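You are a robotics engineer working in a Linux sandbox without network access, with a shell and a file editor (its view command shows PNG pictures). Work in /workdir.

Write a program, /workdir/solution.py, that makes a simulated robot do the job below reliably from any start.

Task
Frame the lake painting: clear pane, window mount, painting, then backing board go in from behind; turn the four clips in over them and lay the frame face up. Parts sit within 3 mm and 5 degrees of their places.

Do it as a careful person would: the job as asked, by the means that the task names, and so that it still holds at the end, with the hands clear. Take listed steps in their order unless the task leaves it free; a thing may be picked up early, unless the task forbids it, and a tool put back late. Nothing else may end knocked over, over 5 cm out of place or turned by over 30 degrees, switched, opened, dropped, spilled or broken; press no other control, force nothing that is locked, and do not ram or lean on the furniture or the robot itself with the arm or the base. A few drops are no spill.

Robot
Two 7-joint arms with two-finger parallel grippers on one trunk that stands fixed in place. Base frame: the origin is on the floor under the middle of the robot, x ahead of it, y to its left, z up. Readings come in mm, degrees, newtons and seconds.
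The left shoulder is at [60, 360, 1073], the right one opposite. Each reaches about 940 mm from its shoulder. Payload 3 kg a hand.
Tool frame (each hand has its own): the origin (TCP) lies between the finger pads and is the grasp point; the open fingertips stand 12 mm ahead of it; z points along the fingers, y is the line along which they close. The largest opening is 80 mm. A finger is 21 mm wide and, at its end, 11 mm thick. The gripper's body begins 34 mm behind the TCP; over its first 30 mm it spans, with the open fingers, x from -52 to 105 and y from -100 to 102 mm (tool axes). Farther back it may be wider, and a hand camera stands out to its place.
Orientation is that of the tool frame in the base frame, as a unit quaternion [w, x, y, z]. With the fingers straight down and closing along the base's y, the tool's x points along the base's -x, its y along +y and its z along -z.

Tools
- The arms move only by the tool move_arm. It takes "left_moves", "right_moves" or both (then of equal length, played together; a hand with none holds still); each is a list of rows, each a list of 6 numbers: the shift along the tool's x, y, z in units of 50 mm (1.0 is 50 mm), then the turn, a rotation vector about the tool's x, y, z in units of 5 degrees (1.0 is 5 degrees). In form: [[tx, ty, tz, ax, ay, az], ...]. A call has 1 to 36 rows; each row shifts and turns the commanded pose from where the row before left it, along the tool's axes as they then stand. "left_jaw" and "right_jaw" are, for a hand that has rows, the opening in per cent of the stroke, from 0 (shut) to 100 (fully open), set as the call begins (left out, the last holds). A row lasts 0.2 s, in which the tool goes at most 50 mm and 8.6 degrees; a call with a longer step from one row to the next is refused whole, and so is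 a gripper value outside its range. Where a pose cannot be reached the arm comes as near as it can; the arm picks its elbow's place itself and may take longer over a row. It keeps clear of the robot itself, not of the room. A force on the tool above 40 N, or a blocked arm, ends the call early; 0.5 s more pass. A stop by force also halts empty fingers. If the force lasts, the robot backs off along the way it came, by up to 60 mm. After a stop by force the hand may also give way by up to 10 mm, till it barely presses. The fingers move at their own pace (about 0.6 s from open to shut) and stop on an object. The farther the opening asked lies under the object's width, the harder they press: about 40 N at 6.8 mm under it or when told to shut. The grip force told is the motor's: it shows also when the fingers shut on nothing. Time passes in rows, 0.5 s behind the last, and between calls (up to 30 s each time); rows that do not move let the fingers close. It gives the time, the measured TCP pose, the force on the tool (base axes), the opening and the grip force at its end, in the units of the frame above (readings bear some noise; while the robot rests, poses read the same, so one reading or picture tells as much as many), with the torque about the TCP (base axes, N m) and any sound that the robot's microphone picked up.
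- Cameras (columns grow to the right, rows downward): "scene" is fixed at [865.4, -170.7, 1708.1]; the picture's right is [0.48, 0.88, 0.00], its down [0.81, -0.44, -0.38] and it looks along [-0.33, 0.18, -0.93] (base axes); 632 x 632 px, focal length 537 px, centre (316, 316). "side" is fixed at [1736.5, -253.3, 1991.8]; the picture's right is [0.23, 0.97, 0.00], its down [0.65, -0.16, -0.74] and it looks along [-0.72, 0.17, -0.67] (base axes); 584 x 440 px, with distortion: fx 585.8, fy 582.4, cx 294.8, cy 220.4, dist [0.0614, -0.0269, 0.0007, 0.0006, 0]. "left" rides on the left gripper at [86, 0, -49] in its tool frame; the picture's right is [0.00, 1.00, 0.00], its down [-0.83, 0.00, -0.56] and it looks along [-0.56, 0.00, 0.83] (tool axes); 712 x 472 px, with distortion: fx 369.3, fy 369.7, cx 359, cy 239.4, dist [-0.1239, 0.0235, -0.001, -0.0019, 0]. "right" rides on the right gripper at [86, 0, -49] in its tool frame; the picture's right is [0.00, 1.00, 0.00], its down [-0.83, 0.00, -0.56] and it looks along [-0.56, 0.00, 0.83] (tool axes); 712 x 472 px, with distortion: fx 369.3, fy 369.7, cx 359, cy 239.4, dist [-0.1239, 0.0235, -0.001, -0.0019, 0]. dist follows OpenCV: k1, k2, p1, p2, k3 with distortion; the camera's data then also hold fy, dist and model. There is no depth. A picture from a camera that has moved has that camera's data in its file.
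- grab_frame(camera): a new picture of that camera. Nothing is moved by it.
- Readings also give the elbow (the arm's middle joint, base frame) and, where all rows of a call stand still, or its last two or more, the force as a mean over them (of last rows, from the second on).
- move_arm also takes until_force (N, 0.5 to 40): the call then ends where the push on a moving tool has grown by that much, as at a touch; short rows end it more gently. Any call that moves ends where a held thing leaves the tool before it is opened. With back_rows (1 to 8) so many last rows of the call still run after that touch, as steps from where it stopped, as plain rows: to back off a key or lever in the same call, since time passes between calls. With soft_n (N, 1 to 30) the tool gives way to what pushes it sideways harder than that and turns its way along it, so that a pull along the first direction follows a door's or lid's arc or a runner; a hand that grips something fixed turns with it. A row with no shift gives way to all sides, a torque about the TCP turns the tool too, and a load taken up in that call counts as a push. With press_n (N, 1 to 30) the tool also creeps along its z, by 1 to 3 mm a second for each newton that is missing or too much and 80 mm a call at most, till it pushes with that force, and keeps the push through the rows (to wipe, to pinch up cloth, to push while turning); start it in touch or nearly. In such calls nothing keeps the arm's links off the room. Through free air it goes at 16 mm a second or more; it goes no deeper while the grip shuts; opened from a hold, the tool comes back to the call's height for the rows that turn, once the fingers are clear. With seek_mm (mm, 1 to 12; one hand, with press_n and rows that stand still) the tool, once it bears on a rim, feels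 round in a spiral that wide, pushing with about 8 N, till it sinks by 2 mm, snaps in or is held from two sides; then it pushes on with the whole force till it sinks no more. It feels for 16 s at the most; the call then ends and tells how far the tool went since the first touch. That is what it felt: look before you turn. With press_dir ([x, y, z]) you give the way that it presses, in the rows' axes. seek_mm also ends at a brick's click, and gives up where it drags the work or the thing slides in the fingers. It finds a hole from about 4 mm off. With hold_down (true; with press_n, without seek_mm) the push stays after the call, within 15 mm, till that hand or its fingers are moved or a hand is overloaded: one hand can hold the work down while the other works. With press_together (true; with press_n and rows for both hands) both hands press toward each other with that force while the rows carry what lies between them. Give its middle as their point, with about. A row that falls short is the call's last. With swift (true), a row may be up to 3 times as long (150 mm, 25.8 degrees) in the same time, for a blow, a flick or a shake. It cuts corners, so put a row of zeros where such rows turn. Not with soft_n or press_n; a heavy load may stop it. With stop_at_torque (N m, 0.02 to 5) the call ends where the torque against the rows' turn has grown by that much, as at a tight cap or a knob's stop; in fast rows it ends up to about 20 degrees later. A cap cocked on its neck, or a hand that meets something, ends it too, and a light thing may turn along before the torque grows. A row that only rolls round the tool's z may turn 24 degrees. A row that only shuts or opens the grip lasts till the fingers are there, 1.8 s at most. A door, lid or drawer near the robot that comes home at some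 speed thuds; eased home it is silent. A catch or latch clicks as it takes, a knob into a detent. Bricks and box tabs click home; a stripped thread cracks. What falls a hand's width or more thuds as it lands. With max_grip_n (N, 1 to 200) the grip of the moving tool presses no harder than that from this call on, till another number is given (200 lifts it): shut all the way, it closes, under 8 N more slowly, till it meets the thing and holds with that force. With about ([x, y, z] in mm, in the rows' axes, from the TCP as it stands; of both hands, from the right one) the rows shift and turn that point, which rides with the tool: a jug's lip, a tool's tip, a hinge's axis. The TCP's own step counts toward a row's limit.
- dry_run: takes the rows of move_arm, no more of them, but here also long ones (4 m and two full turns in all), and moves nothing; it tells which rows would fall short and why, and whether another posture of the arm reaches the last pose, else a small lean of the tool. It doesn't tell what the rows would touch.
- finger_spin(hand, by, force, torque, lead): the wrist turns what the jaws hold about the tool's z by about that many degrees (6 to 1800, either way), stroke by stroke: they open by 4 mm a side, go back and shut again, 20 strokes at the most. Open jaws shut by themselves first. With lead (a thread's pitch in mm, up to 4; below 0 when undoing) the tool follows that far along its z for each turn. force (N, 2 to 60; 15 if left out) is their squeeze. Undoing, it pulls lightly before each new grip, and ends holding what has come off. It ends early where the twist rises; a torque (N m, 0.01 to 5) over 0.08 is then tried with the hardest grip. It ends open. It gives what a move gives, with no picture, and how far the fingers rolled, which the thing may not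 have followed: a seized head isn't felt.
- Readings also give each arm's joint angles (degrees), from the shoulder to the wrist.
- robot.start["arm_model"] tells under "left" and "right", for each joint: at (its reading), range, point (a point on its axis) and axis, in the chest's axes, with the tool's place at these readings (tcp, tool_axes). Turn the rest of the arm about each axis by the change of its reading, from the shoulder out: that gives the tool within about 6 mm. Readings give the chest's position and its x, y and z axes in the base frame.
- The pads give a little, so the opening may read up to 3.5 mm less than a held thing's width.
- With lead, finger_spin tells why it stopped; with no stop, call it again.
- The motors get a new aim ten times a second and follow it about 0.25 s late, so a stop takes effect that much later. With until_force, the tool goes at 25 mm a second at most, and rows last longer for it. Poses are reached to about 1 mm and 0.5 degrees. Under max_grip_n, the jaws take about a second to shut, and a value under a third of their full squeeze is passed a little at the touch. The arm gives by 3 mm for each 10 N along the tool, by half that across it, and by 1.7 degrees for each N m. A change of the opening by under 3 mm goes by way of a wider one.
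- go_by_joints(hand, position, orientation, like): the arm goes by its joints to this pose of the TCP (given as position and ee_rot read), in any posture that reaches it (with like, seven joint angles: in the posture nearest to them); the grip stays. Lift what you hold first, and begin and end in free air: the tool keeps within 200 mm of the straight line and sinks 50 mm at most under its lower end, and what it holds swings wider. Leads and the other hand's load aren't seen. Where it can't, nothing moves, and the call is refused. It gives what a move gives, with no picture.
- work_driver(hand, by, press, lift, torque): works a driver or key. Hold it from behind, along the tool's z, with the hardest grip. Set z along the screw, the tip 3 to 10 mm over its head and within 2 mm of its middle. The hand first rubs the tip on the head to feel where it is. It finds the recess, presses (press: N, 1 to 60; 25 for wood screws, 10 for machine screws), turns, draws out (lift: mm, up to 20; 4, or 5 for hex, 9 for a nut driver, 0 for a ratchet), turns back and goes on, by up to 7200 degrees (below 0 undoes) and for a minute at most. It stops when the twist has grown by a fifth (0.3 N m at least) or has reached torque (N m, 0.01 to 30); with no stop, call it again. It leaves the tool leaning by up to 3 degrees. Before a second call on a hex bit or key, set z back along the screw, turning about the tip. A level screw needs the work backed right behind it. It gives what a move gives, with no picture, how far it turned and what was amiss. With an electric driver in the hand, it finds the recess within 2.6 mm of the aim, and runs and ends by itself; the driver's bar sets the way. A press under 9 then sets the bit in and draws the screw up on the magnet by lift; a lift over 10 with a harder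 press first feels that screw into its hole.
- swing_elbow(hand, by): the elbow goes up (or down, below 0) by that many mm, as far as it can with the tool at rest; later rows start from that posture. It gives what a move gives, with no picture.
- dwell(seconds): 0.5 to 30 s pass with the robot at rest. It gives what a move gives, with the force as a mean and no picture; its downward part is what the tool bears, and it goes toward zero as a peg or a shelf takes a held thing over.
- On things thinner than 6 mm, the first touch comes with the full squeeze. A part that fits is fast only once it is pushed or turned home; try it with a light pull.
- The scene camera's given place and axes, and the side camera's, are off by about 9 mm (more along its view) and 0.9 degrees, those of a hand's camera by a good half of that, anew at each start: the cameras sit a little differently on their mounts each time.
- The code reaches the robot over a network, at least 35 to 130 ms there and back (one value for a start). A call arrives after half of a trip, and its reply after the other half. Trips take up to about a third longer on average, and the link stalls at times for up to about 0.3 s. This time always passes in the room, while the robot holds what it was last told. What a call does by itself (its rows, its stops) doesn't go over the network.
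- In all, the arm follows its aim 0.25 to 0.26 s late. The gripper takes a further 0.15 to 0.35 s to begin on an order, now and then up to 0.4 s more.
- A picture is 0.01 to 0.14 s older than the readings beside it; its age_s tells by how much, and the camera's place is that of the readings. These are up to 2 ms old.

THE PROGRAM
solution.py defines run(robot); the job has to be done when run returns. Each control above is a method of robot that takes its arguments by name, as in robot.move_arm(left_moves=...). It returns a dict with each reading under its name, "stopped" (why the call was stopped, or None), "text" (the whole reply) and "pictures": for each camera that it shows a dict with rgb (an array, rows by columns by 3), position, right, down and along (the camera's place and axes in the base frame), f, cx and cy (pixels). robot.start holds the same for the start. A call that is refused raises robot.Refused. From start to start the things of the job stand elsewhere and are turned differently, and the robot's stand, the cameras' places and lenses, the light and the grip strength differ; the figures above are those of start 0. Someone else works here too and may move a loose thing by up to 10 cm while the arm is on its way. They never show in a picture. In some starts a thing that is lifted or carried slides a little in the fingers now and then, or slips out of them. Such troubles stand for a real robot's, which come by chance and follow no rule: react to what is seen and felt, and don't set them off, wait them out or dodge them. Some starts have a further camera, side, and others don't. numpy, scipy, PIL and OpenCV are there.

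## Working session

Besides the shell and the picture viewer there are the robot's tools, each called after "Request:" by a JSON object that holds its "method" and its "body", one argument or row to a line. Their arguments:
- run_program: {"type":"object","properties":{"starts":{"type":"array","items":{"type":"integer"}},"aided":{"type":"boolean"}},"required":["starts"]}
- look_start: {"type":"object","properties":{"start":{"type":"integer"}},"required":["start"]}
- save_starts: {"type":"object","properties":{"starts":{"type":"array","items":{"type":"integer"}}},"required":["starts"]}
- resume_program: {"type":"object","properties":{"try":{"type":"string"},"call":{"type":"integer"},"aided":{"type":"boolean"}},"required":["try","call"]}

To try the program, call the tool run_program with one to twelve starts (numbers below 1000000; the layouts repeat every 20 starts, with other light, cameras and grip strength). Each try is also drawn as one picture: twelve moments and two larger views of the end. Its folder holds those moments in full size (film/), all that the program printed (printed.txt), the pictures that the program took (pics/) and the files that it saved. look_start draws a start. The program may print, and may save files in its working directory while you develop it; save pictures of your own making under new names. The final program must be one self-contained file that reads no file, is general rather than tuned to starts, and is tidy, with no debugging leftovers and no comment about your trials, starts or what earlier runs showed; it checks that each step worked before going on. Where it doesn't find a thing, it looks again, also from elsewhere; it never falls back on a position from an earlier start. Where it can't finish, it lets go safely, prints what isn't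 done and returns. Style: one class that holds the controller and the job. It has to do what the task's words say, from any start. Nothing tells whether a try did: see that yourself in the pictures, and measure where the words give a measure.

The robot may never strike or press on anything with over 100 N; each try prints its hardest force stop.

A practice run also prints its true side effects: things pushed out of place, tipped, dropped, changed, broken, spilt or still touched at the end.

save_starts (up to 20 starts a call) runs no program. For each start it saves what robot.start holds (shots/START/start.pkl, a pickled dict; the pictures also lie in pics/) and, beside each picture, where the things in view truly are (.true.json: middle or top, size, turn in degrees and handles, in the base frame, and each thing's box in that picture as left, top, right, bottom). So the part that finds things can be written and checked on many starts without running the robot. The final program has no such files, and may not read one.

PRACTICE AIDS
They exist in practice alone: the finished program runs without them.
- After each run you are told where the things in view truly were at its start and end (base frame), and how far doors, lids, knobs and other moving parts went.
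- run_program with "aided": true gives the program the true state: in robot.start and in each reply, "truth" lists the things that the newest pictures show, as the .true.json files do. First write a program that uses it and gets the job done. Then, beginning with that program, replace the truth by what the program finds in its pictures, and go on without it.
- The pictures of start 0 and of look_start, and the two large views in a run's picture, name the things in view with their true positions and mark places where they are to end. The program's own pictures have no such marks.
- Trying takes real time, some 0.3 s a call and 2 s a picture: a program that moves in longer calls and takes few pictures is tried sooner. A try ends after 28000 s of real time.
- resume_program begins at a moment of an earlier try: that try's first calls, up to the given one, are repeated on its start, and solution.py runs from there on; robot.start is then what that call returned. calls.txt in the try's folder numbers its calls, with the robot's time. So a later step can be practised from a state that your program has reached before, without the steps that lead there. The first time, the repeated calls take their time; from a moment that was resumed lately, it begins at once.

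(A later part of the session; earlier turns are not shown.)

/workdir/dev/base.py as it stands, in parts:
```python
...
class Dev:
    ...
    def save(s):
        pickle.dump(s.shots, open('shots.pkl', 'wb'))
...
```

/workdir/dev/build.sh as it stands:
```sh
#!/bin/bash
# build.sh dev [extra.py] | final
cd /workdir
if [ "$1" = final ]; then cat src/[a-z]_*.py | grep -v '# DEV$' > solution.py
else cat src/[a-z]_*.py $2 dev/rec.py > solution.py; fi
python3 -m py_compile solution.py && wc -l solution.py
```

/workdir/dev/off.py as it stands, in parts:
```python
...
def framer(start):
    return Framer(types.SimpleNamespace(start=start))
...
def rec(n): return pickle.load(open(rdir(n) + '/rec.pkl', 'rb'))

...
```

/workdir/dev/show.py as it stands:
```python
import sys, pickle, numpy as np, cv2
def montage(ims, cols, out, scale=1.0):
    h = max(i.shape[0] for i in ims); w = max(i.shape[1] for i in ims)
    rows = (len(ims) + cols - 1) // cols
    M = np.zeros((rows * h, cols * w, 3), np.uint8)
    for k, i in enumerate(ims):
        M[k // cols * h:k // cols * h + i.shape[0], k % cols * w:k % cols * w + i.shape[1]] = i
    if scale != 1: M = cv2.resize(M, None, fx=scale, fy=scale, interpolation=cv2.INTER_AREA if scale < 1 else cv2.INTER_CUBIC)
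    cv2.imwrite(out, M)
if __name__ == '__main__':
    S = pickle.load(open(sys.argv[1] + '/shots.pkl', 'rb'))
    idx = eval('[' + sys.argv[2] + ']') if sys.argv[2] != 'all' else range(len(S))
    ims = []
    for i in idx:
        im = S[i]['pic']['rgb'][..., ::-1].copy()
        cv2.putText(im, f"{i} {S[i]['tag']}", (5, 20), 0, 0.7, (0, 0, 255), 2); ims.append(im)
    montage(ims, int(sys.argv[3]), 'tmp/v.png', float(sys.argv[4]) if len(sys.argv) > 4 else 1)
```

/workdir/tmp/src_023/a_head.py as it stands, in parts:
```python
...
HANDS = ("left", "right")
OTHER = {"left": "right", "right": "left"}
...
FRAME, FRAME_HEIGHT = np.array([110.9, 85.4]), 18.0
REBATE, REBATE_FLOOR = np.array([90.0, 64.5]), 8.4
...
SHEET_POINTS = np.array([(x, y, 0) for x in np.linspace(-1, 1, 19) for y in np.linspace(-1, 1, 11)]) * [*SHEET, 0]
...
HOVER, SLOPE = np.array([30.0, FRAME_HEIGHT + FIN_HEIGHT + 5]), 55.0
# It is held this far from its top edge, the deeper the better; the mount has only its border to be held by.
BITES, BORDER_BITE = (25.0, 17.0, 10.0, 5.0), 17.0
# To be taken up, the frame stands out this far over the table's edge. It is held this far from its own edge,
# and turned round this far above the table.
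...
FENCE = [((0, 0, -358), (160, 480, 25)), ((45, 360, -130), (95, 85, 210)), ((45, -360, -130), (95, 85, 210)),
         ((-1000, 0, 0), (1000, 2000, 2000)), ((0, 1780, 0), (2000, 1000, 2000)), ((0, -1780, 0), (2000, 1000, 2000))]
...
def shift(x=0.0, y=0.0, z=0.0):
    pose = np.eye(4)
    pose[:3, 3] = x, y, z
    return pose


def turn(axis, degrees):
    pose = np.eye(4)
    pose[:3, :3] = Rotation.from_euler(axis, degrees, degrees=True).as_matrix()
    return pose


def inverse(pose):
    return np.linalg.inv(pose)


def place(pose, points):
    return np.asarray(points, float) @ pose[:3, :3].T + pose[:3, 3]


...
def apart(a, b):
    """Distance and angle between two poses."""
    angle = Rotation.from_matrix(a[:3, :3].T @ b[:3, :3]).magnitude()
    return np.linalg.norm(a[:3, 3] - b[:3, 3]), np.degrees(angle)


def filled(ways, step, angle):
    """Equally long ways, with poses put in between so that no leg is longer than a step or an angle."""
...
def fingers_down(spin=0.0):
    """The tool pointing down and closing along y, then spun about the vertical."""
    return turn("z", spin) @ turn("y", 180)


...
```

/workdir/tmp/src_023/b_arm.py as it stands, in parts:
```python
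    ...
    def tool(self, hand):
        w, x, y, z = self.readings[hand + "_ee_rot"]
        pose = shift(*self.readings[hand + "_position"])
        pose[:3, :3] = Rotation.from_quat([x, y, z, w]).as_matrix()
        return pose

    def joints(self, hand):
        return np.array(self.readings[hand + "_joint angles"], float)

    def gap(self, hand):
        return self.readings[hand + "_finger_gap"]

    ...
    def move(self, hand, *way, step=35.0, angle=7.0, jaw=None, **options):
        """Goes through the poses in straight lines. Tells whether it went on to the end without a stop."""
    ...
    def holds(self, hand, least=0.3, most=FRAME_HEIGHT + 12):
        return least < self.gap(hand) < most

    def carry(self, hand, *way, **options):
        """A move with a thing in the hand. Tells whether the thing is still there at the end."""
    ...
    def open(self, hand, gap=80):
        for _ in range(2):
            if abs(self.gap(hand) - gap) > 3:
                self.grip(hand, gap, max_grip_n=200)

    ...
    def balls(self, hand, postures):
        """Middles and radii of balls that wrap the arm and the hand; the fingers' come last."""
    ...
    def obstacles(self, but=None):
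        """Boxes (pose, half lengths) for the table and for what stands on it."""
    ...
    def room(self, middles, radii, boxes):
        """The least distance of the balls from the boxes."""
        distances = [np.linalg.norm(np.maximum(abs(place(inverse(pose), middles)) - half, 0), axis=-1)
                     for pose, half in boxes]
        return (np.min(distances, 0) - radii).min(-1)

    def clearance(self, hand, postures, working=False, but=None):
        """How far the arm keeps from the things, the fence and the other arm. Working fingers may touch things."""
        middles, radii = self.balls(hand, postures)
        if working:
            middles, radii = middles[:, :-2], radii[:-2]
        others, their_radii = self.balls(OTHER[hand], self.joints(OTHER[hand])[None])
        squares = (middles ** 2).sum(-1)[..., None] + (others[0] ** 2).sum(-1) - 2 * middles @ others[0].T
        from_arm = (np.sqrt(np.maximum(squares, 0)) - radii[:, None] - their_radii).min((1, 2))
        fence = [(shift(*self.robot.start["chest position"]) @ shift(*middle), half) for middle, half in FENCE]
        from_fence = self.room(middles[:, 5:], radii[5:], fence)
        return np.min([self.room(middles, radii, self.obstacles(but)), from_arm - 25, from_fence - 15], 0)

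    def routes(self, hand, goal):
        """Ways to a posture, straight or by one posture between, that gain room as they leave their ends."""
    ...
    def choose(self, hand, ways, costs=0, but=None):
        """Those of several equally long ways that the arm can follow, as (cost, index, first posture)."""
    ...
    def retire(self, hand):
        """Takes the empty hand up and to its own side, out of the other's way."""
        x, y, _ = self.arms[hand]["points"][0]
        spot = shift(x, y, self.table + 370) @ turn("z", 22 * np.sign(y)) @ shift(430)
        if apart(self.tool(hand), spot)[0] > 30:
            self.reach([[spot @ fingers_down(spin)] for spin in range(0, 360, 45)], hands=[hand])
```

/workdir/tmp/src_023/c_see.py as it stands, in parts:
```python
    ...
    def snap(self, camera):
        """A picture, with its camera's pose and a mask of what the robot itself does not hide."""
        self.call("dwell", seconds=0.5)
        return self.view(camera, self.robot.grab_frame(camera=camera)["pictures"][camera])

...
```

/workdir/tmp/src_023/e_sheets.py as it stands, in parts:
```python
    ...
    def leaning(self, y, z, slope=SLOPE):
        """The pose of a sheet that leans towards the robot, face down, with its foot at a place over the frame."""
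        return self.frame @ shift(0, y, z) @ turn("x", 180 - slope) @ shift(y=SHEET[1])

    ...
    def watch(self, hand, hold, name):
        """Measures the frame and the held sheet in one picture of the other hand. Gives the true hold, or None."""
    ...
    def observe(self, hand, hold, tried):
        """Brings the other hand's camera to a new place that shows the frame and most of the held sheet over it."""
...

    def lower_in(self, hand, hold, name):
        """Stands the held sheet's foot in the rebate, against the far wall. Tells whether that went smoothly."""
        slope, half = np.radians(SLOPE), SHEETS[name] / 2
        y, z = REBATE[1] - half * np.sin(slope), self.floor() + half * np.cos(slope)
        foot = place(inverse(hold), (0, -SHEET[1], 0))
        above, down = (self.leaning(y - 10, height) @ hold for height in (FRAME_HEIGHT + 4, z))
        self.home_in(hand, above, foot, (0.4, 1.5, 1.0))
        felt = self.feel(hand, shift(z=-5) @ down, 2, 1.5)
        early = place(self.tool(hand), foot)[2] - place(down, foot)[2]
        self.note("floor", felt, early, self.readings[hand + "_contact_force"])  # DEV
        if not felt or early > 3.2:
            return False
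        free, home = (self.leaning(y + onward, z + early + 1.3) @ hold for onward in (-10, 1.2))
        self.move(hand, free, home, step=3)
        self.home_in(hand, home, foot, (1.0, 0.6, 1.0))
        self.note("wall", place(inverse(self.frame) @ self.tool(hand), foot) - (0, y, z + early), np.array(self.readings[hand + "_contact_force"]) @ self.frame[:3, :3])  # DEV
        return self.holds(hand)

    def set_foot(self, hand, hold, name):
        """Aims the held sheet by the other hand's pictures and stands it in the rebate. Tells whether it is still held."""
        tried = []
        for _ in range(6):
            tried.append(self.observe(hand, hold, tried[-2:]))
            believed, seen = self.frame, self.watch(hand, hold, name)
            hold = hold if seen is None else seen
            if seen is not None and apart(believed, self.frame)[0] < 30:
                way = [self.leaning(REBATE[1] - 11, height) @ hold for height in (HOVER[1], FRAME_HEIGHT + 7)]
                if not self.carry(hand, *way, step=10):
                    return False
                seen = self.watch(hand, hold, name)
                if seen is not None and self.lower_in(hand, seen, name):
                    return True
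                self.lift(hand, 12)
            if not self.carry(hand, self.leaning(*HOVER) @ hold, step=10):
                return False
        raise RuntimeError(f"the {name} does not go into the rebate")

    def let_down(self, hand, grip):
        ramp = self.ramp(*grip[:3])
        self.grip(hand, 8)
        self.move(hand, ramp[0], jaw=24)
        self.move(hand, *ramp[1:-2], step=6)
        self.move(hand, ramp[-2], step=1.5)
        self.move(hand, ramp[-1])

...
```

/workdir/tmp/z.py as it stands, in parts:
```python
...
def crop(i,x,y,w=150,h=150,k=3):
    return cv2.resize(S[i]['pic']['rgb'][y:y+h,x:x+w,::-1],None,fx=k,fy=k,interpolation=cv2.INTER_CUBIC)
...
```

```bash
cd /workdir && cat dev/off.py && python3 - <<'E'
from PIL import Image
ims=[Image.open('runs/024_start105/film/'+n) for n in ('08_108s.png','09_135s.png','10_151s.png')]
print(ims[0].size)
w,h=ims[0].size
o=Image.new('RGB',(3*560,560))
for i,m in enumerate(ims): o.paste(m.crop((int(w*.15),int(h*.25),int(w*.75),int(h*.85))).resize((560,560),Image.LANCZOS),(560*i,0))
o.save('tmp/v.png')
E
cat > tmp/t20.py <<'E'
exec(open('dev/off.py').read())
R=rec('24.101'); F=framer(R['start'])
for h in HANDS:
    print(h,F.tool(h)[:3,3],F.joints(h))
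    m,r=F.balls(h,F.joints(h)[None]); o,ro=F.balls(OTHER[h],F.joints(OTHER[h])[None])
    print(' arm',(np.linalg.norm(m[0][:,None]-o[0],axis=2)-r[:,None]-ro).min()-25)
    print(' things',F.room(m,r,F.obstacles()))
    for f in FENCE: print(' fence',f,F.room(m[:,5:],r[5:],[(shift(*R['start']['chest position'])@shift(*f[0]),f[1])])-15)
import pickle
for s in range(20):
    st=pickle.load(open(f'shots/{s}/start.pkl','rb')); F=framer(st)
    print(s,[ (F.tool(h)[:3,3].round(),F.clearance(h,F.joints(h)[None]).round()) for h in HANDS])
E
python3 tmp/t20.py
```

```text
import sys, pickle, types, numpy as np, cv2, glob, json, os, time
sys.path.insert(0, 'dev')
from show import montage
np.set_printoptions(precision=2, suppress=True, linewidth=170)
src = ''.join(open(f).read() for f in sorted(glob.glob('src/[a-z]_*.py')))
exec(compile(src, 'built', 'exec'))
def framer(start):
    return Framer(types.SimpleNamespace(start=start))
def draw(F, view, im, pose, half, col=(0, 255, 0)):
    c = np.array([(-1, -1), (1, -1), (1, 1), (-1, 1), (-1, -1)]) * half
    P = np.vstack([np.linspace(c[i], c[i + 1], 12) for i in range(4)])
    px, ok = F.project(view, place(pose, np.c_[P, np.zeros(len(P))]))
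    k = im.shape[1] / view['rgb'].shape[1]
    for p in px[ok]: cv2.circle(im, tuple(np.round(((p + .5) * k - .5) * 16).astype(int).tolist()), 16, col, -1, cv2.LINE_AA, 4)
def canvas(view, k=1):
    im = view['rgb'][..., ::-1] * (0.6 + 0.4 * view['free'][..., None])
    return cv2.resize(im.astype(np.uint8), None, fx=k, fy=k, interpolation=cv2.INTER_CUBIC)

Framer.note = lambda self, *a, show=None: print(*a) if VERBOSE else None
VERBOSE = True
def rdir(n): return glob.glob('runs/%03d_start%s' % (int(str(n).split('.')[0]), (str(n).split('.') + ['*'])[1]))[0]
def rec(n): return pickle.load(open(rdir(n) + '/rec.pkl', 'rb'))

def views(n):
    R = rec(n); F = framer(R['start']); V = []
    for k, (name, kw, o) in enumerate(R['log']):
        if isinstance(o, str): continue
        if name == 'grab_frame':
            v = F.view(kw['camera'], o['pictures'][kw['camera']]); v.update(call=k + 1, truth=o.get('truth'), readings=dict(F.readings)); V.append(v)
        elif name != 'dry_run': F.readings.update(o)
    return F, V
def why(F, hand, way, but=None):
    W = filled([way], 30, 20)[0]; q, sp = F.solve(hand, np.array([W[0]] * 7), F.seeds(hand))
    for i in range(7):
        if sp[i] < 0: continue
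        p = q[i:i + 1]; out = f'{hand} {p[0].round().astype(int)} '
        for k, w in enumerate(W):
            p2, s = F.solve(hand, w[None], p, 8); c = F.clearance(hand, p2, k > 0, but)
            if s[0] < 3 or c[0] < 3 or abs(p2 - p).max() > 70:
                m, r = F.balls(hand, p2); d = [F.room(m[:, j:j + 1], r[j:j + 1], F.obstacles(but))[0] for j in range(len(r) - 2)]
                out += f'dies {k}/{len(W)} spare {s[0]:.0f} clear {c[0]:.0f} ball {np.argmin(d)} {min(d):.0f} q {p2[0].round().astype(int)}'; break
            p = p2
        print(out)
(640, 400)
left [ 453.2  731.9 1047.1] [-45.1   0.3   1.7 121.8   0.   57.9 -43.4]
 arm 539.1588555224926
 things [141.39]
 fence ((0, 0, -358), (160, 480, 25)) [442.71]
 fence ((45, 360, -130), (95, 85, 210)) [184.34]
 fence ((45, -360, -130), (95, 85, 210)) [816.67]
 fence ((-1000, 0, 0), (1000, 2000, 2000)) [227.36]
 fence ((0, 1780, 0), (2000, 1000, 2000)) [-35.]
 fence ((0, -1780, 0), (2000, 1000, 2000)) [1292.99]
right [ 559.8 -285.3 1012.3] [  5.3  -3.1   3.2 131.5   0.2  51.6   8.4]
 arm 539.1588555224926
 things [106.01]
 fence ((0, 0, -358), (160, 480, 25)) [411.29]
 fence ((45, 360, -130), (95, 85, 210)) [549.67]
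 fence ((45, -360, -130), (95, 85, 210)) [174.01]
 fence ((-1000, 0, 0), (1000, 2000, 2000)) [290.69]
 fence ((0, 1780, 0), (2000, 1000, 2000)) [946.23]
 fence ((0, -1780, 0), (2000, 1000, 2000)) [374.14]
0 [(array([ 577.,  291., 1051.]), array([146.])), (array([ 488., -214., 1076.]), array([141.]))]
1 [(array([ 453.,  732., 1032.]), array([-35.])), (array([ 459., -726., 1018.]), array([-35.]))]
2 [(array([ 598.,  240., 1036.]), array([129.])), (array([ 501., -260., 1076.]), array([147.]))]
3 [(array([ 632.,  188., 1038.]), array([131.])), (array([ 534., -318., 1091.]), array([177.]))]
4 [(array([ 536.,  252., 1042.]), array([136.])), (array([ 477., -704., 1039.]), array([-35.]))]
5 [(array([ 490.,  180., 1082.]), array([150.])), (array([ 607., -269., 1036.]), array([130.]))]
6 [(array([ 620.,  184., 1072.]), array([166.])), (array([ 443., -742., 1032.]), array([-40.]))]
7 [(array([ 555.,  203., 1063.]), array([156.])), (array([ 644., -248., 1104.]), array([186.]))]
8 [(array([ 504.,  227., 1063.]), array([147.])), (array([ 506., -263., 1018.]), array([112.]))]
9 [(array([ 557.,  114., 1012.]), array([105.])), (array([ 521., -332., 1070.]), array([158.]))]
10 [(array([ 622.,  268., 1061.]), array([155.])), (array([ 517., -827., 1017.]), array([-81.]))]
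11 [(array([ 619.,  278., 1088.]), array([182.])), (array([ 577., -259., 1048.]), array([142.]))]
12 [(array([ 610.,  284., 1098.]), array([190.])), (array([ 600., -239., 1060.]), array([154.]))]
13 [(array([ 553.,  164., 1082.]), array([176.])), (array([ 533., -295., 1023.]), array([117.]))]
14 [(array([ 551.,  303., 1010.]), array([104.])), (array([ 481., -699., 1027.]), array([-35.]))]
15 [(array([ 607.,  193., 1102.]), array([188.])), (array([ 506., -254., 1035.]), array([129.]))]
16 [(array([ 553.,  342., 1056.]), array([150.])), (array([ 644., -201., 1022.]), array([116.]))]
17 [(array([ 489.,  201., 1009.]), array([103.])), (array([ 543., -162., 1078.]), array([137.]))]
18 [(array([ 624.,  218., 1051.]), array([145.])), (array([ 455., -295., 1079.]), array([113.]))]
19 [(array([ 552.,  190., 1059.]), array([153.])), (array([ 484., -314., 1089.]), array([138.]))]
```

View /workdir/tmp/v.png

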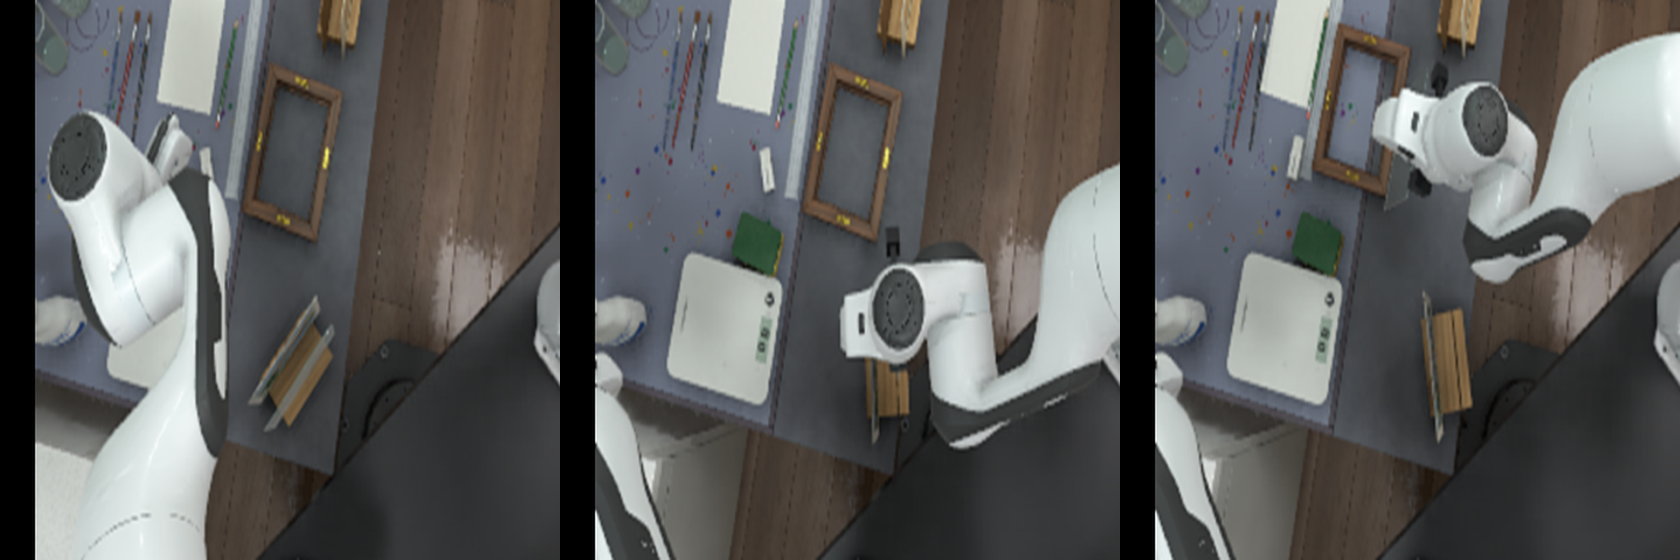

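```bash
cd /workdir && python3 - <<'E'
p='src/b_arm.py'; s=open(p).read()
old=s[s.index('        """The least distance of the balls from the boxes."""'):s.index('    def clearance')]
new='''        """The least distance of the balls from the boxes; below 0 it is how deep they reach into them."""
        outside = (abs(place(inverse(pose), middles)) - half for pose, half in boxes)
        distances = [np.linalg.norm(np.maximum(by, 0), axis=-1) + np.minimum(by.max(-1), 0) for by in outside]
        return (np.min(distances, 0) - radii).min(-1)

'''
open(p,'w').write(s.replace(old,new))
E
cat > tmp/t21.py <<'E'
exec(open('dev/off.py').read())
VERBOSE=False
import pickle
starts=[rec('24.101')['start']]+[pickle.load(open(f'shots/{s}/start.pkl','rb')) for s in (1,4,6,10,14)]
rng=np.random.default_rng(1)
for st in starts:
    out=[]
    for k in range(6):
        F=framer(st)
        for h in HANDS:
            if abs(F.tool(h)[1,3])<600: continue
            q=F.joints(h)+(rng.normal(0,[10,6,4,6,2,4,10]) if k else 0); F.readings[h+'_joint angles']=q
            x,y,_=F.arms[h]['points'][0]
            spot = shift(x, y, F.table + 370) @ turn("z", 22 * np.sign(y)) @ shift(430)
            ch=F.choose(h,[[spot @ fingers_down(spin)] for spin in range(0, 360, 45)])[:8]
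            out.append((int(F.clearance(h,q[None])[0]),sum(next(F.routes(h,c[2]),None) is not None for c in ch)))
    print(out)
E
python3 tmp/t21.py
cat > dev/x_own.py <<'E'


class Own(Framer):
    def peek(self, hand, name, tag):
        view = self.snap(hand)
        self.note("own", name, hand, tag, show=(view, self.tool(hand), (0, 0), np.zeros((0, 3))))

    def pick(self, name):
        out = super().pick(name)
        self.name = name
        self.peek(out[0], name, "gripped")
        return out

    def convey(self, hand, way):
        self.peek(hand, self.name, "lifted")
        poses = filled([way], 20, 5)[0]
        for k in range(0, len(poses), 6):
            for force in (0.5, 0.6, 0.7, 0.8, 1.0, 1.2):
                if self.move(hand, poses[min(k + 6, len(poses)) - 1], step=5, angle=3, until_force=force) if force > 0.5 else self.move(hand, *poses[k:k + 6], step=5, angle=3, until_force=force):
                    break
                self.note("TEST stop at", force, k)
            self.peek(hand, self.name, k)
        return self.holds(hand)

    def find_berth(self):
        raise RuntimeError("enough")


def run(robot):
    Own(robot).run()
E
cat > dev/x_own.py <<'E'


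class Own(Framer):
    def peek(self, hand, name, tag):
        view = self.snap(hand)
        self.note("own", name, hand, tag, show=(view, self.tool(hand), (0, 0), np.zeros((0, 3))))

    def pick(self, name):
        out = super().pick(name)
        self.name = name
        self.peek(out[0], name, "gripped")
        return out

    def convey(self, hand, way):
        self.peek(hand, self.name, "lifted")
        poses = filled([way], 20, 5)[0]
        for k in range(0, len(poses), 6):
            leg = poses[k:k + 6]
            for force in (0.5, 0.6, 0.7, 0.8, 1.0, 1.2):
                if self.move(hand, *leg, step=5, angle=3, until_force=force):
                    break
                reached = np.argmin([sum(apart(self.tool(hand), pose)) for pose in leg])
                leg = leg[reached:]
                self.note("TEST stop at", force, k + reached)
            self.peek(hand, self.name, k)
        return self.holds(hand)

    def find_berth(self):
        raise RuntimeError("enough")


def run(robot):
    Own(robot).run()
E
dev/build.sh dev dev/x_own.py
```

```text
[(-70, 8), (-58, 8), (-25, 8), (-113, 8), (-122, 8), (0, 8)]
[(-71, 8), (-64, 8), (-76, 8), (-72, 8), (-13, 8), (-39, 8), (-157, 8), (19, 8), (-161, 8), (-16, 8), (-43, 8), (-130, 8)]
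[(-42, 8), (-26, 8), (-56, 8), (-68, 8), (-155, 8), (-55, 8)]
[(-81, 8), (-153, 8), (-74, 8), (-132, 8), (-60, 8), (-117, 8)]
[(-166, 8), (-116, 8), (-229, 8), (-98, 8), (-51, 8), (-156, 8)]
[(-38, 8), (-22, 8), (-57, 8), (-112, 8), (-68, 8), (-92, 8)]
1454 solution.py
```

Request:
{"method": "run_program", "body": {
  "starts": [105,114,103,116]
}}

```text
start 105: the program ran to its end; ended at 525 s after 319 calls; force stops 0; side effects: none; picture: runs/025_start105/film.png
truly, at the start (base frame, mm): picture frame middle [583.0, 28.0, 769.0], turned -49.0 degrees; clear pane middle [311.0, 179.0, 829.0], turned -79.0 degrees; window mount middle [697.0, -203.0, 829.0], turned -47.0 degrees; lake painting middle [354.0, 187.0, 829.0], turned -79.0 degrees; backing board middle [729.0, -172.0, 829.0], turned -47.0 degrees; sponge middle [586.0, 271.0, 776.0]; kitchen scale tare button middle [508.0, 289.0, 779.0], slid to -0.0 (shut 0.0, open 2.0); kitchen scale middle [530.0, 389.0, 769.0], turned -45.0 degrees; water mister trigger middle [665.0, 603.0, 940.0], turned to -0.0 degrees (shut 0.0, open 20.0); eraser middle [668.0, 202.0, 766.0], turned -20.0 degrees; slotted block middle [710.0, -190.0, 771.0], turned -47.0 degrees; back frame clip middle [529.0, -24.0, 782.0], turned to 0.0 degrees (shut 0.0, open 90.0); water mister middle [657.0, 573.0, 872.0], turned -105.0 degrees; left frame clip middle [514.0, 101.0, 782.0], turned to 0.0 degrees (shut 0.0, open 90.0); right frame clip middle [652.0, -45.0, 782.0], turned to 0.0 degrees (shut 0.0, open 90.0); front frame clip middle [637.0, 81.0, 782.0], turned to 0.0 degrees (shut 0.0, open 90.0)
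truly, at the end (base frame, mm): picture frame middle [587.0, 31.0, 769.0], turned -48.0 degrees; clear pane middle [587.0, 31.0, 769.0], turned -48.0 degrees; window mount middle [587.0, 32.0, 771.0], turned -48.0 degrees; lake painting middle [586.0, 31.0, 773.0], turned -49.0 degrees; backing board middle [588.0, 31.0, 776.0], turned -48.0 degrees; right frame clip middle [657.0, -42.0, 782.0], turned to 0.0 degrees (shut 0.0, open 90.0); back frame clip middle [533.0, -22.0, 782.0], turned to 0.0 degrees (shut 0.0, open 90.0); front frame clip middle [640.0, 84.0, 782.0], turned to 0.0 degrees (shut 0.0, open 90.0); left frame clip middle [517.0, 103.0, 782.0], turned to 0.0 degrees (shut 0.0, open 90.0); slotted block middle [710.0, -190.0, 771.0], turned -47.0 degrees; steel ruler middle [721.0, 71.0, 761.0], turned -43.0 degrees; pencil middle [768.0, 88.0, 763.0], turned -48.0 degrees; eraser middle [668.0, 202.0, 766.0], turned -20.0 degrees; water mister middle [657.0, 573.0, 872.0], turned -105.0 degrees; watercolour paper sheet middle [845.0, 138.0, 760.0]; sponge middle [586.0, 271.0, 776.0]
truly, parts that move: kitchen scale tare button slides from 0 (shut) to 2 (open) mm: -0 at the start, -0 to -0 on the way, -0 at the end; water mister trigger turns from 0 (shut) to 20 (open) degrees: -0 at the start, -0 to -0 on the way, -0 at the end; back frame clip turns from 0 (shut) to 90 (open) degrees: 0 at the start, 0 to 0 on the way, 0 at the end; left frame clip turns from 0 (shut) to 90 (open) degrees: 0 at the start, 0 to 0 on the way, 0 at the end; right frame clip turns from 0 (shut) to 90 (open) degrees: 0 at the start, 0 to 0 on the way, 0 at the end; front frame clip turns from 0 (shut) to 90 (open) degrees: 0 at the start, 0 to 0 on the way, 0 at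 the end
Stopped: enough.
Not done: the clips are not all turned in; the frame does not lie face up.

start 114: the program ran to its end; ended at 496 s after 318 calls; force stops 0; side effects: none; picture: runs/025_start114/film.png
truly, at the start (base frame, mm): 
truly, at the end (base frame, mm): picture frame middle [591.0, 47.0, 769.0], turned -40.0 degrees; clear pane middle [591.0, 48.0, 769.0], turned -40.0 degrees; window mount middle [591.0, 48.0, 771.0], turned -40.0 degrees; lake painting middle [592.0, 48.0, 773.0], turned -40.0 degrees; backing board middle [591.0, 48.0, 776.0], turned -40.0 degrees; right frame clip middle [671.0, -13.0, 782.0], turned to 0.0 degrees (shut 0.0, open 90.0); back frame clip middle [547.0, -13.0, 782.0], turned to 0.0 degrees (shut 0.0, open 90.0); front frame clip middle [636.0, 108.0, 782.0], turned to 0.0 degrees (shut 0.0, open 90.0); left frame clip middle [511.0, 108.0, 782.0], turned to 0.0 degrees (shut 0.0, open 90.0); slotted block middle [742.0, -164.0, 771.0], turned -59.0 degrees; steel ruler middle [757.0, 106.0, 761.0], turned -43.0 degrees; pencil middle [803.0, 124.0, 763.0], turned -48.0 degrees; eraser middle [703.0, 237.0, 766.0], turned -20.0 degrees; water mister middle [693.0, 608.0, 872.0], turned -105.0 degrees; kitchen scale middle [566.0, 424.0, 769.0], turned -45.0 degrees; slotted block middle [452.0, 247.0, 771.0], turned -61.0 degrees
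truly, parts that move: back frame clip turns from 0 (shut) to 90 (open) degrees: 0 at the start, 0 to 0 on the way, 0 at the end; left frame clip turns from 0 (shut) to 90 (open) degrees: 0 at the start, 0 to 0 on the way, 0 at the end; front frame clip turns from 0 (shut) to 90 (open) degrees: 0 at the start, 0 to 0 on the way, 0 at the end; right frame clip turns from 0 (shut) to 90 (open) degrees: 0 at the start, 0 to 0 on the way, 0 at the end; kitchen scale tare button slides from 0 (shut) to 2 (open) mm: -0 at the start, -0 to -0 on the way, -0 at the end
Stopped: enough.
Not done: the clips are not all turned in; the frame does not lie face up.

start 103: the program ran to its end; ended at 504 s after 322 calls; force stops 0; side effects: none; picture: runs/025_start103/film.png
truly, at the start (base frame, mm): picture frame middle [577.0, -64.0, 769.0], turned -39.0 degrees; clear pane middle [416.0, 91.0, 829.0], turned -40.0 degrees; window mount middle [739.0, -246.0, 829.0], turned -42.0 degrees; lake painting middle [444.0, 125.0, 829.0], turned -40.0 degrees; backing board middle [768.0, -213.0, 829.0], turned -42.0 degrees; kitchen scale tare button middle [544.0, 183.0, 779.0], slid to -0.0 (shut 0.0, open 2.0); sponge middle [622.0, 165.0, 776.0]; kitchen scale middle [566.0, 283.0, 769.0], turned -45.0 degrees; back frame clip middle [533.0, -125.0, 782.0], turned to 0.0 degrees (shut 0.0, open 90.0); slotted block middle [428.0, 105.0, 771.0], turned -40.0 degrees; right frame clip middle [658.0, -124.0, 782.0], turned to 0.0 degrees (shut 0.0, open 90.0); left frame clip middle [496.0, -4.0, 782.0], turned to 0.0 degrees (shut 0.0, open 90.0); water mister trigger middle [701.0, 497.0, 940.0], turned to -0.0 degrees (shut 0.0, open 20.0);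 eraser middle [704.0, 96.0, 766.0], turned -20.0 degrees; front frame clip middle [621.0, -3.0, 782.0], turned to 0.0 degrees (shut 0.0, open 90.0); water mister middle [693.0, 467.0, 872.0], turned -105.0 degrees
truly, at the end (base frame, mm): 
truly, parts that move: kitchen scale tare button slides from 0 (shut) to 2 (open) mm: -0 at the start, -0 to -0 on the way, -0 at the end; back frame clip turns from 0 (shut) to 90 (open) degrees: 0 at the start, 0 to 0 on the way, 0 at the end; right frame clip turns from 0 (shut) to 90 (open) degrees: 0 at the start, 0 to 0 on the way, 0 at the end; left frame clip turns from 0 (shut) to 90 (open) degrees: 0 at the start, 0 to 0 on the way, 0 at the end; water mister trigger turns from 0 (shut) to 20 (open) degrees: -0 at the start, -0 to -0 on the way, -0 at the end; front frame clip turns from 0 (shut) to 90 (open) degrees: 0 at the start, 0 to 0 on the way, 0 at the end
Stopped: enough.
Not done: the clips are not all turned in; the frame does not lie face up.

start 116: the program ran to its end; ended at 473 s after 309 calls; force stops 0; side effects: none; picture: runs/025_start116/film.png
truly, at the start (base frame, mm): 
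truly, at the end (base frame, mm): picture frame middle [522.0, 57.0, 769.0], turned -88.0 degrees; clear pane middle [523.0, 57.0, 769.0], turned -88.0 degrees; window mount middle [523.0, 56.0, 771.0], turned -88.0 degrees; lake painting middle [522.0, 56.0, 773.0], turned -88.0 degrees; backing board middle [522.0, 56.0, 776.0], turned -88.0 degrees; right frame clip middle [529.0, -44.0, 782.0], turned to 0.0 degrees (shut 0.0, open 90.0); back frame clip middle [447.0, 50.0, 782.0], turned to 0.0 degrees (shut 0.0, open 90.0); front frame clip middle [596.0, 64.0, 782.0], turned to 0.0 degrees (shut 0.0, open 90.0); left frame clip middle [514.0, 157.0, 782.0], turned to 0.0 degrees (shut 0.0, open 90.0); slotted block middle [582.0, -214.0, 771.0], turned -110.0 degrees; steel ruler middle [710.0, -60.0, 761.0], turned -89.0 degrees; pencil middle [755.0, -81.0, 763.0], turned -93.0 degrees; eraser middle [765.0, 70.0, 766.0], turned -65.0 degrees; slotted block middle [542.0, 298.0, 771.0], turned -70.0 degrees; sponge middle [756.0, 177.0, 776.0]; kitchen scale tare button middle [714.0, 245.0, 779.0], slid to -0.0 (shut 0.0, open 2.0)
truly, parts that move: back frame clip turns from 0 (shut) to 90 (open) degrees: 0 at the start, 0 to 0 on the way, 0 at the end; left frame clip turns from 0 (shut) to 90 (open) degrees: 0 at the start, 0 to 0 on the way, 0 at the end; front frame clip turns from 0 (shut) to 90 (open) degrees: 0 at the start, 0 to 0 on the way, 0 at the end; right frame clip turns from 0 (shut) to 90 (open) degrees: 0 at the start, 0 to 0 on the way, 0 at the end; kitchen scale tare button slides from 0 (shut) to 2 (open) mm: -0 at the start, -0 to -0 on the way, -0 at the end
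Stopped: enough.
Not done: the clips are not all turned in; the frame does not lie face up.
```

```bash
cd /workdir; python3 dev/sumry.py 025; grep -h "own\|picked" runs/025_start105/notes.txt | cut -c1-100; cat dev/shows.py
```

```text
025_start103 P-0.8 |l25 1.1 f0.1 |r17 1.1 S(-0 -3 4° 1.00) f-0.8 |l25 1.1 REFUSED go_by_joints it found no way there; nothing moved REFUSED go_by_joints it found no way there; nothing moved REFUSED go_by_joints it found no way there; nothing moved S(-1 -3 2° 0.85) f-0.2 |r25 2.3 f-0.4 RuntimeError: enough
025_start105 |r25 1.4 f0.0 |rt-1317 1.2 f-0.5 |r25 1.0 f-1.6 |r25 2.7 f-1.2 RuntimeError: enough
025_start114 |l25 1.5 S(1 -2 3° 1.00) f-0.3 |r17 1.4 f-0.3 |l25 1.5 f-1.0 |r25 2.4 f-1.1 RuntimeError: enough
025_start116 |l25 1.5 f0.4 |r17 1.7 f-1.2 |l25 1.4 f0.0 |r25 2.6 f-1.7 RuntimeError: enough
[85 t=128] picked clear pane right (-34, 0, 0, 25.0) 1.40 38.80
[87 t=129] own clear pane right gripped #18
[90 t=131] own clear pane right lifted #19
[93 t=136] own clear pane right 0 #20
[96 t=142] own clear pane right 6 #21
[99 t=149] own clear pane right 12 #22
[102 t=156] own clear pane right 18 #23
[105 t=161] own clear pane right 24 #24
[108 t=165] own clear pane right 30 #25
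[155 t=249] picked window mount right (34, -13, 180, 17.0) 1.20 39.30
[157 t=250] own window mount right gripped #31
[160 t=252] own window mount right lifted #32
[163 t=258] own window mount right 0 #33
[166 t=265] own window mount right 6 #34
[169 t=271] own window mount right 12 #35
[172 t=275] own window mount right 18 #36
[217 t=355] picked painting right (-34, 0, 0, 25.0) 1.00 39.30
[219 t=356] own painting right gripped #42
[222 t=358] own painting right lifted #43
[225 t=364] own painting right 0 #44
[228 t=371] own painting right 6 #45
[231 t=377] own painting right 12 #46
[234 t=382] own painting right 18 #47
[273 t=450] picked backing board right (34, 0, 180, 25.0) 2.70 38.70
[275 t=452] own backing board right gripped #53
[278 t=454] own backing board right lifted #54
[281 t=460] own backing board right 0 #55
[284 t=467] own backing board right 6 #56
[287 t=473] own backing board right 12 #57
[290 t=477] own backing board right 18 #58
import sys, pickle, glob, cv2
sys.path.insert(0, 'dev')
from show import montage
# shows.py cols scale run:idx,idx run:idx ...
ims = []
for a in sys.argv[3:]:
    r, idx = a.split(':'); d = glob.glob('runs/%03d_start%s' % (int(r.split('.')[0]), (r.split('.') + ['*'])[1]))[0]; S = pickle.load(open(d + '/shows.pkl', 'rb'))
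    for i in (range(len(S)) if idx == 'all' else eval('[' + idx + ']')):
        im = cv2.imdecode(S[i], 1); cv2.putText(im, d[5:], (5, 55), 0, 0.9, (0, 255, 255), 2)
        ims.append(cv2.resize(im, (int(im.shape[1] * 708 / im.shape[0]), 708)))
montage(ims, int(sys.argv[1]), 'tmp/v.png', float(sys.argv[2]))
```

```bash
cd /workdir && python3 dev/shows.py 4 0.42 25.105:18,19,21,24,31,32,34,36,42,43,45,47,53,54,56,58
```

```text
(no output)
```

View /workdir/tmp/v.png

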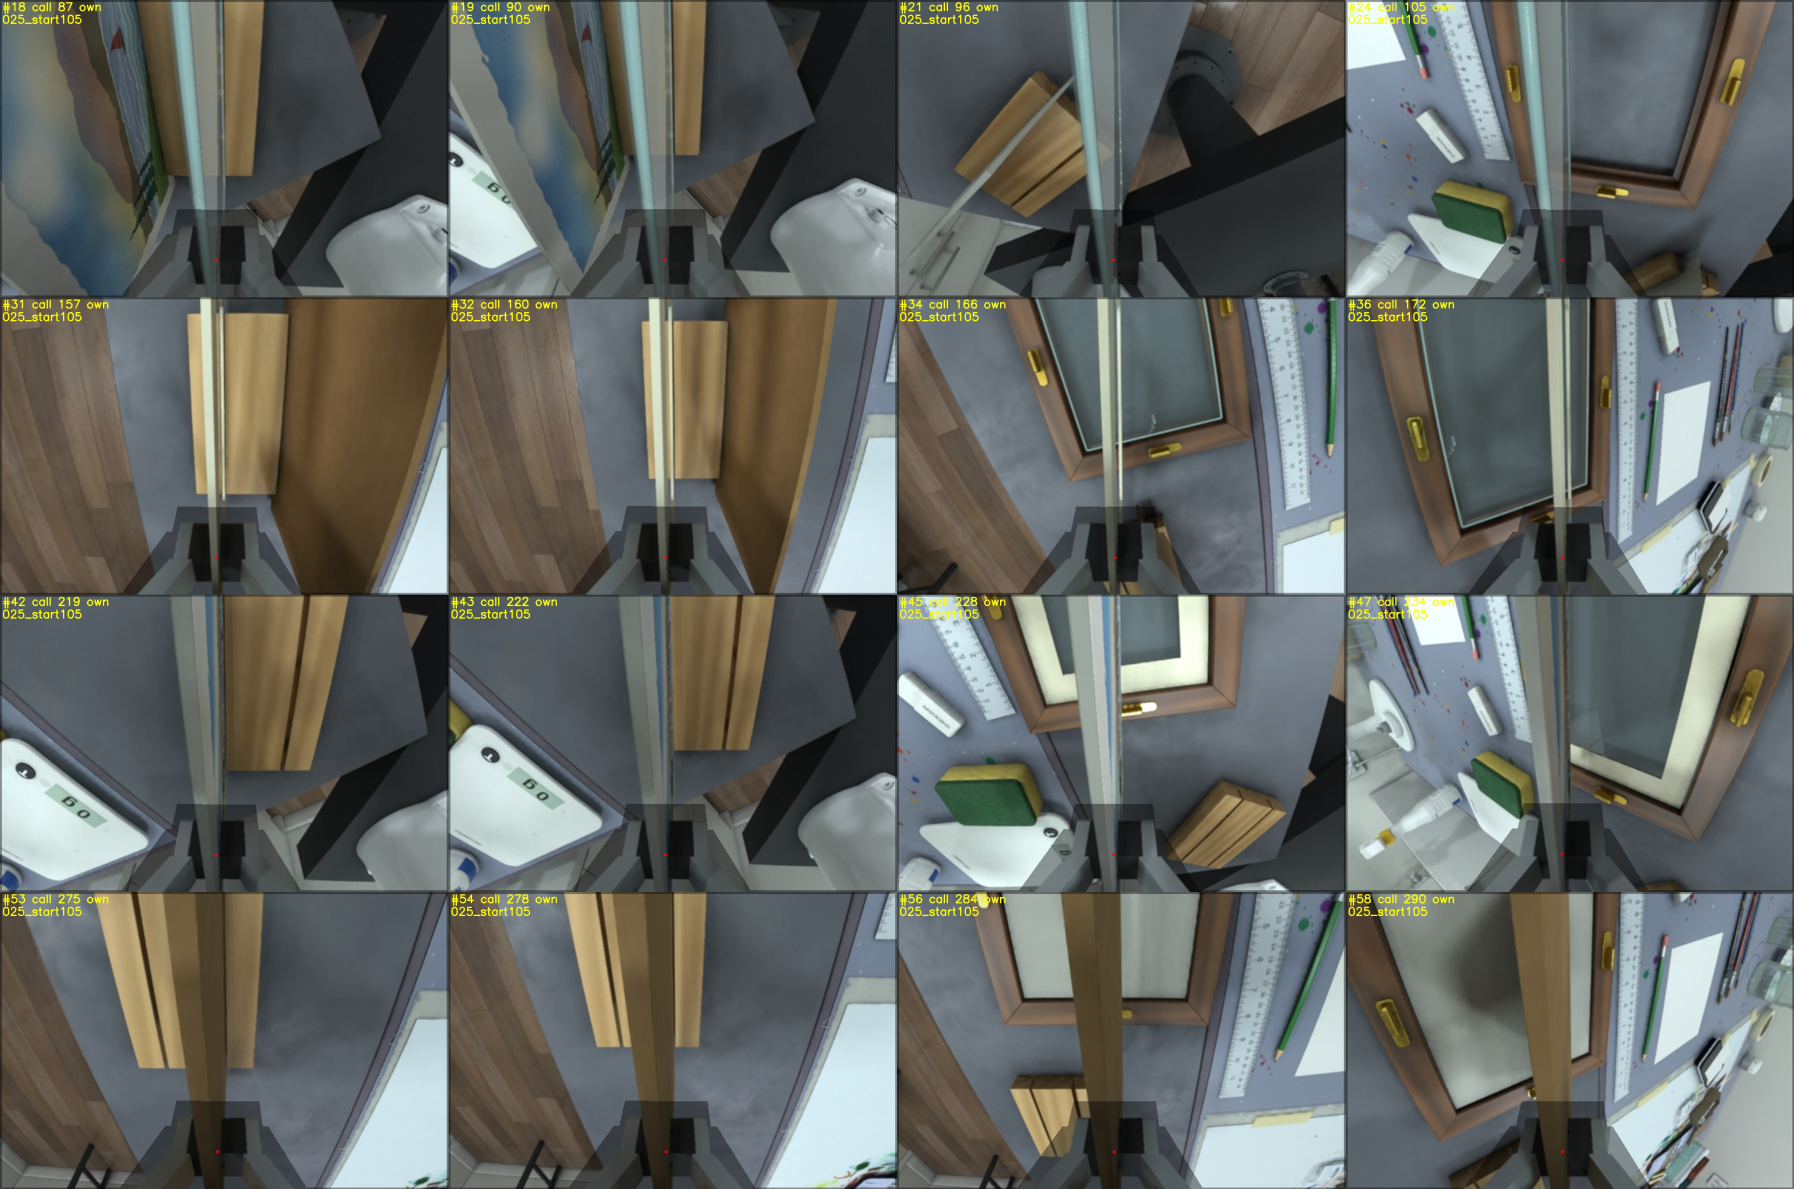

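```bash
cd /workdir && ls dev && cat dev/x_scoop.py | head -50; sed -n 80,100p runs/024_start105/calls.txt | cut -c1-150
```

```text
base.py
build.sh
e1.py
e2.py
e3.py
e4.py
e5.py
e6.py
e7.py
kin.py
off.py
rec.py
seq.py
show.py
shows.py
sumry.py
vis0.py
x1.py
x2.py
x3.py
x_own.py
x_scoop.py


def run(robot):
    Framer.arm_model = lambda s, h: None
    F = Framer(robot)
    F.frame = shift(668.0, 7.2, 760) @ turn("z", -92.8)
    F.edge = F.frame @ shift(y=-85.4 + 28)
    scoop = F.flip_way(20, 180, 40, 180, 140)[0]
    for pose in filled([scoop[1:]], 9, 5)[0][1:]:
        F.move("right", pose, step=8)
        f = F.call("dwell", seconds=1.0)
        T = inverse(F.frame) @ F.tool("right")
        print(T[:3, 3].round(1), (np.array(f["right_contact_force"]) @ F.frame[:3, :3]).round(1), (np.array(f["right_torque"]) @ F.frame[:3, :3]).round(2))
        robot.grab_frame(camera="right")
        robot.grab_frame(camera="scene")
80 118.7 s move_arm
81 119.8 s dwell
82 119.9 s grab_frame
83 121.3 s move_arm
84 124.1 s move_arm
85 124.9 s move_arm
86 126.2 s move_arm
87 127.4 s move_arm
88 135.2 s move_arm
89 143.1 s move_arm
90 151.0 s move_arm
91 152.3 s move_arm
92 156.8 s go_by_joints
93 159.0 s go_by_joints
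94 160.6 s move_arm
95 161.7 s dwell
96 161.8 s grab_frame
97 166.8 s move_arm
98 167.6 s move_arm
99 169.1 s move_arm
100 170.4 s move_arm
```

```bash
cd /workdir && python3 - <<'E'
p='src/e_sheets.py'; s=open(p).read()
old=s[s.index('    def convey'):s.index('    def lower_in')]
new='''    def convey(self, hand, way):
        """Carries a sheet low over the table; where its foot catches, it goes on higher. Tells whether it is still held."""
        poses = filled([[self.tool(hand), *way]], 20, 4)[0][1:]
        for _ in range(3):
            if self.move(hand, *poses, until_force=LIGHT_TOUCH) or not self.holds(hand):
                return self.holds(hand)
            reached = np.argmin([sum(apart(self.tool(hand), pose)) for pose in poses])
            self.note("caught", reached, len(poses), self.gap(hand))  # DEV
            poses = shift(z=HOVER[1]) @ poses[reached:]
            if not self.carry(hand, shift(z=HOVER[1]) @ self.tool(hand), step=10):
                return False
        raise RuntimeError("the sheet keeps catching on its way")

    def hover(self, hand, hold):
        """Takes the held sheet straight up till it clears the clips, then to its place over the frame."""
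        goal = self.leaning(*HOVER) @ hold
        lowest = place(self.tool(hand) @ inverse(hold), SHEET_POINTS)[:, 2].min() - self.table
        if apart(self.tool(hand), goal)[0] > 45:
            self.retire(OTHER[hand])
        risen = shift(z=max(0, HOVER[1] - lowest)) @ self.tool(hand)
        return self.carry(hand, risen, goal, step=10)

'''
s=s.replace(old,new)
old=s[s.index('    def set_foot'):s.index('    def let_down')]
new='''    def set_foot(self, hand, hold, name):
        """Aims the held sheet by the other hand's pictures and stands it in the rebate. Tells whether it is still held."""
        tried = []
        for _ in range(6):
            tried.append(self.observe(hand, hold, tried[-2:]))
            seen = self.watch(hand, hold, name)
            if seen is None:
                continue
            hold, there = seen, apart(self.tool(hand), self.leaning(*HOVER) @ seen)[0] <= 45
            if not self.hover(hand, hold):
                return False
            if there:
                way = [self.leaning(REBATE[1] - 11, height) @ hold for height in (HOVER[1], FRAME_HEIGHT + 7)]
                if not self.carry(hand, *way, step=10):
                    return False
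                seen = self.watch(hand, hold, name)
                if seen is not None and self.lower_in(hand, seen, name):
                    return True
                hold = hold if seen is None else seen
                if not self.hover(hand, hold):
                    return False
        raise RuntimeError(f"the {name} does not go into the rebate")

'''
s=s.replace(old,new)
open(p,'w').write(s)
p='src/a_head.py'; s=open(p).read()
s=s.replace('''# It is held this far from its top edge''','''# It takes little more than this force (N) to push the frame or a block along.
LIGHT_TOUCH = 0.5
# It is held this far from its top edge''') if False else s
s=s.replace('''# To be taken up, the frame stands out''','''# Little more than this force (N) pushes the frame or a block along.
LIGHT_TOUCH = 0.5
# To be taken up, the frame stands out''')
open(p,'w').write(s)
E
cat > dev/x_replay.py <<'E'


class _Replay:
    """Answers the first calls from a record, so that the program reaches a resumed moment with its state."""
    def __init__(s, robot, path, count):
        import pickle
        record = pickle.load(open(path, 'rb'))
        s.r, s.start, s.Refused, s.log = robot, record['start'], robot.Refused, record['log'][:count]

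    def __getattr__(s, name):
        def g(**kw):
            if not s.log:
                return getattr(s.r, name)(**kw)
            was, _, reply = s.log.pop(0)
            assert was == name, (was, name, len(s.log))
            if isinstance(reply, str):
                raise s.Refused(reply)
            return reply
        return g


def run(robot):
    Test(_Replay(robot, *REPLAY)).run()
E
cat > tmp/x.py <<'E'

REPLAY = ('/workdir/runs/024_start105/rec.pkl', 87)
class Test(Framer):
    def insert(self, name):
        super().insert(name)
        raise RuntimeError("enough")
E
cat dev/x_replay.py >> tmp/x.py; dev/build.sh dev tmp/x.py
```

```text
1465 solution.py
```

Request:
{"method": "resume_program", "body": {
  "try": "024_start105",
  "call": 87
}}

```text
start 105: the program ran to its end; ended at 231 s after 40 calls; force stops 0; side effects: none; picture: runs/026_start105/film.png
truly, at the start (base frame, mm): picture frame middle [583.0, 28.0, 769.0], turned -49.0 degrees; clear pane middle [311.0, 179.0, 829.0], turned -79.0 degrees; window mount middle [697.0, -203.0, 829.0], turned -47.0 degrees; lake painting middle [354.0, 187.0, 829.0], turned -79.0 degrees; backing board middle [729.0, -172.0, 829.0], turned -47.0 degrees; sponge middle [586.0, 271.0, 776.0]; kitchen scale tare button middle [508.0, 289.0, 779.0], slid to -0.0 (shut 0.0, open 2.0); kitchen scale middle [530.0, 389.0, 769.0], turned -45.0 degrees; water mister trigger middle [665.0, 603.0, 940.0], turned to -0.0 degrees (shut 0.0, open 20.0); eraser middle [668.0, 202.0, 766.0], turned -20.0 degrees; slotted block middle [710.0, -190.0, 771.0], turned -47.0 degrees; back frame clip middle [529.0, -24.0, 782.0], turned to 0.0 degrees (shut 0.0, open 90.0); water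 mister middle [657.0, 573.0, 872.0], turned -105.0 degrees; left frame clip middle [514.0, 101.0, 782.0], turned to 0.0 degrees (shut 0.0, open 90.0); right frame clip middle [652.0, -45.0, 782.0], turned to 0.0 degrees (shut 0.0, open 90.0); front frame clip middle [637.0, 81.0, 782.0], turned to 0.0 degrees (shut 0.0, open 90.0)
truly, at the end (base frame, mm): picture frame middle [578.0, 24.0, 769.0], turned -49.0 degrees; clear pane middle [308.0, 150.0, 829.0], turned -60.0 degrees; window mount middle [697.0, -203.0, 829.0], turned -47.0 degrees; lake painting middle [344.0, 185.0, 829.0], turned -60.0 degrees; backing board middle [729.0, -172.0, 829.0], turned -47.0 degrees; back frame clip middle [525.0, -29.0, 782.0], turned to 0.0 degrees (shut 0.0, open 90.0); left frame clip middle [509.0, 97.0, 782.0], turned to 0.0 degrees (shut 0.0, open 90.0); right frame clip middle [648.0, -48.0, 782.0], turned to 0.0 degrees (shut 0.0, open 90.0); front frame clip middle [632.0, 77.0, 782.0], turned to 0.0 degrees (shut 0.0, open 90.0); steel ruler middle [721.0, 71.0, 761.0], turned -43.0 degrees; slotted block middle [322.0, 172.0, 771.0], turned -60.0 degrees; eraser middle [668.0, 202.0, 766.0], turned -20.0 degrees; slotted block middle [710.0, -190.0, 771.0], turned -47.0 degrees; water mister middle [657.0, 573.0, 872.0], turned -105.0 degrees; pencil middle [768.0, 88.0, 763.0], turned -48.0 degrees; sponge middle [586.0, 271.0, 776.0]
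truly, parts that move: kitchen scale tare button slides from 0 (shut) to 2 (open) mm: -0 at the start, -0 to -0 on the way, -0 at the end; water mister trigger turns from 0 (shut) to 20 (open) degrees: -0 at the start, -0 to -0 on the way, -0 at the end; back frame clip turns from 0 (shut) to 90 (open) degrees: 0 at the start, 0 to 0 on the way, 0 at the end; left frame clip turns from 0 (shut) to 90 (open) degrees: 0 at the start, 0 to 0 on the way, 0 at the end; right frame clip turns from 0 (shut) to 90 (open) degrees: 0 at the start, 0 to 0 on the way, 0 at the end; front frame clip turns from 0 (shut) to 90 (open) degrees: 0 at the start, 0 to 0 on the way, 0 at the end
Stopped: the clear pane does not go into the rebate.
Not done: the clear pane is not in the frame; the window mount is not in the frame; the painting is not in the frame; the backing board is not in the frame; the clips are not all turned in; the frame does not lie face up.
```

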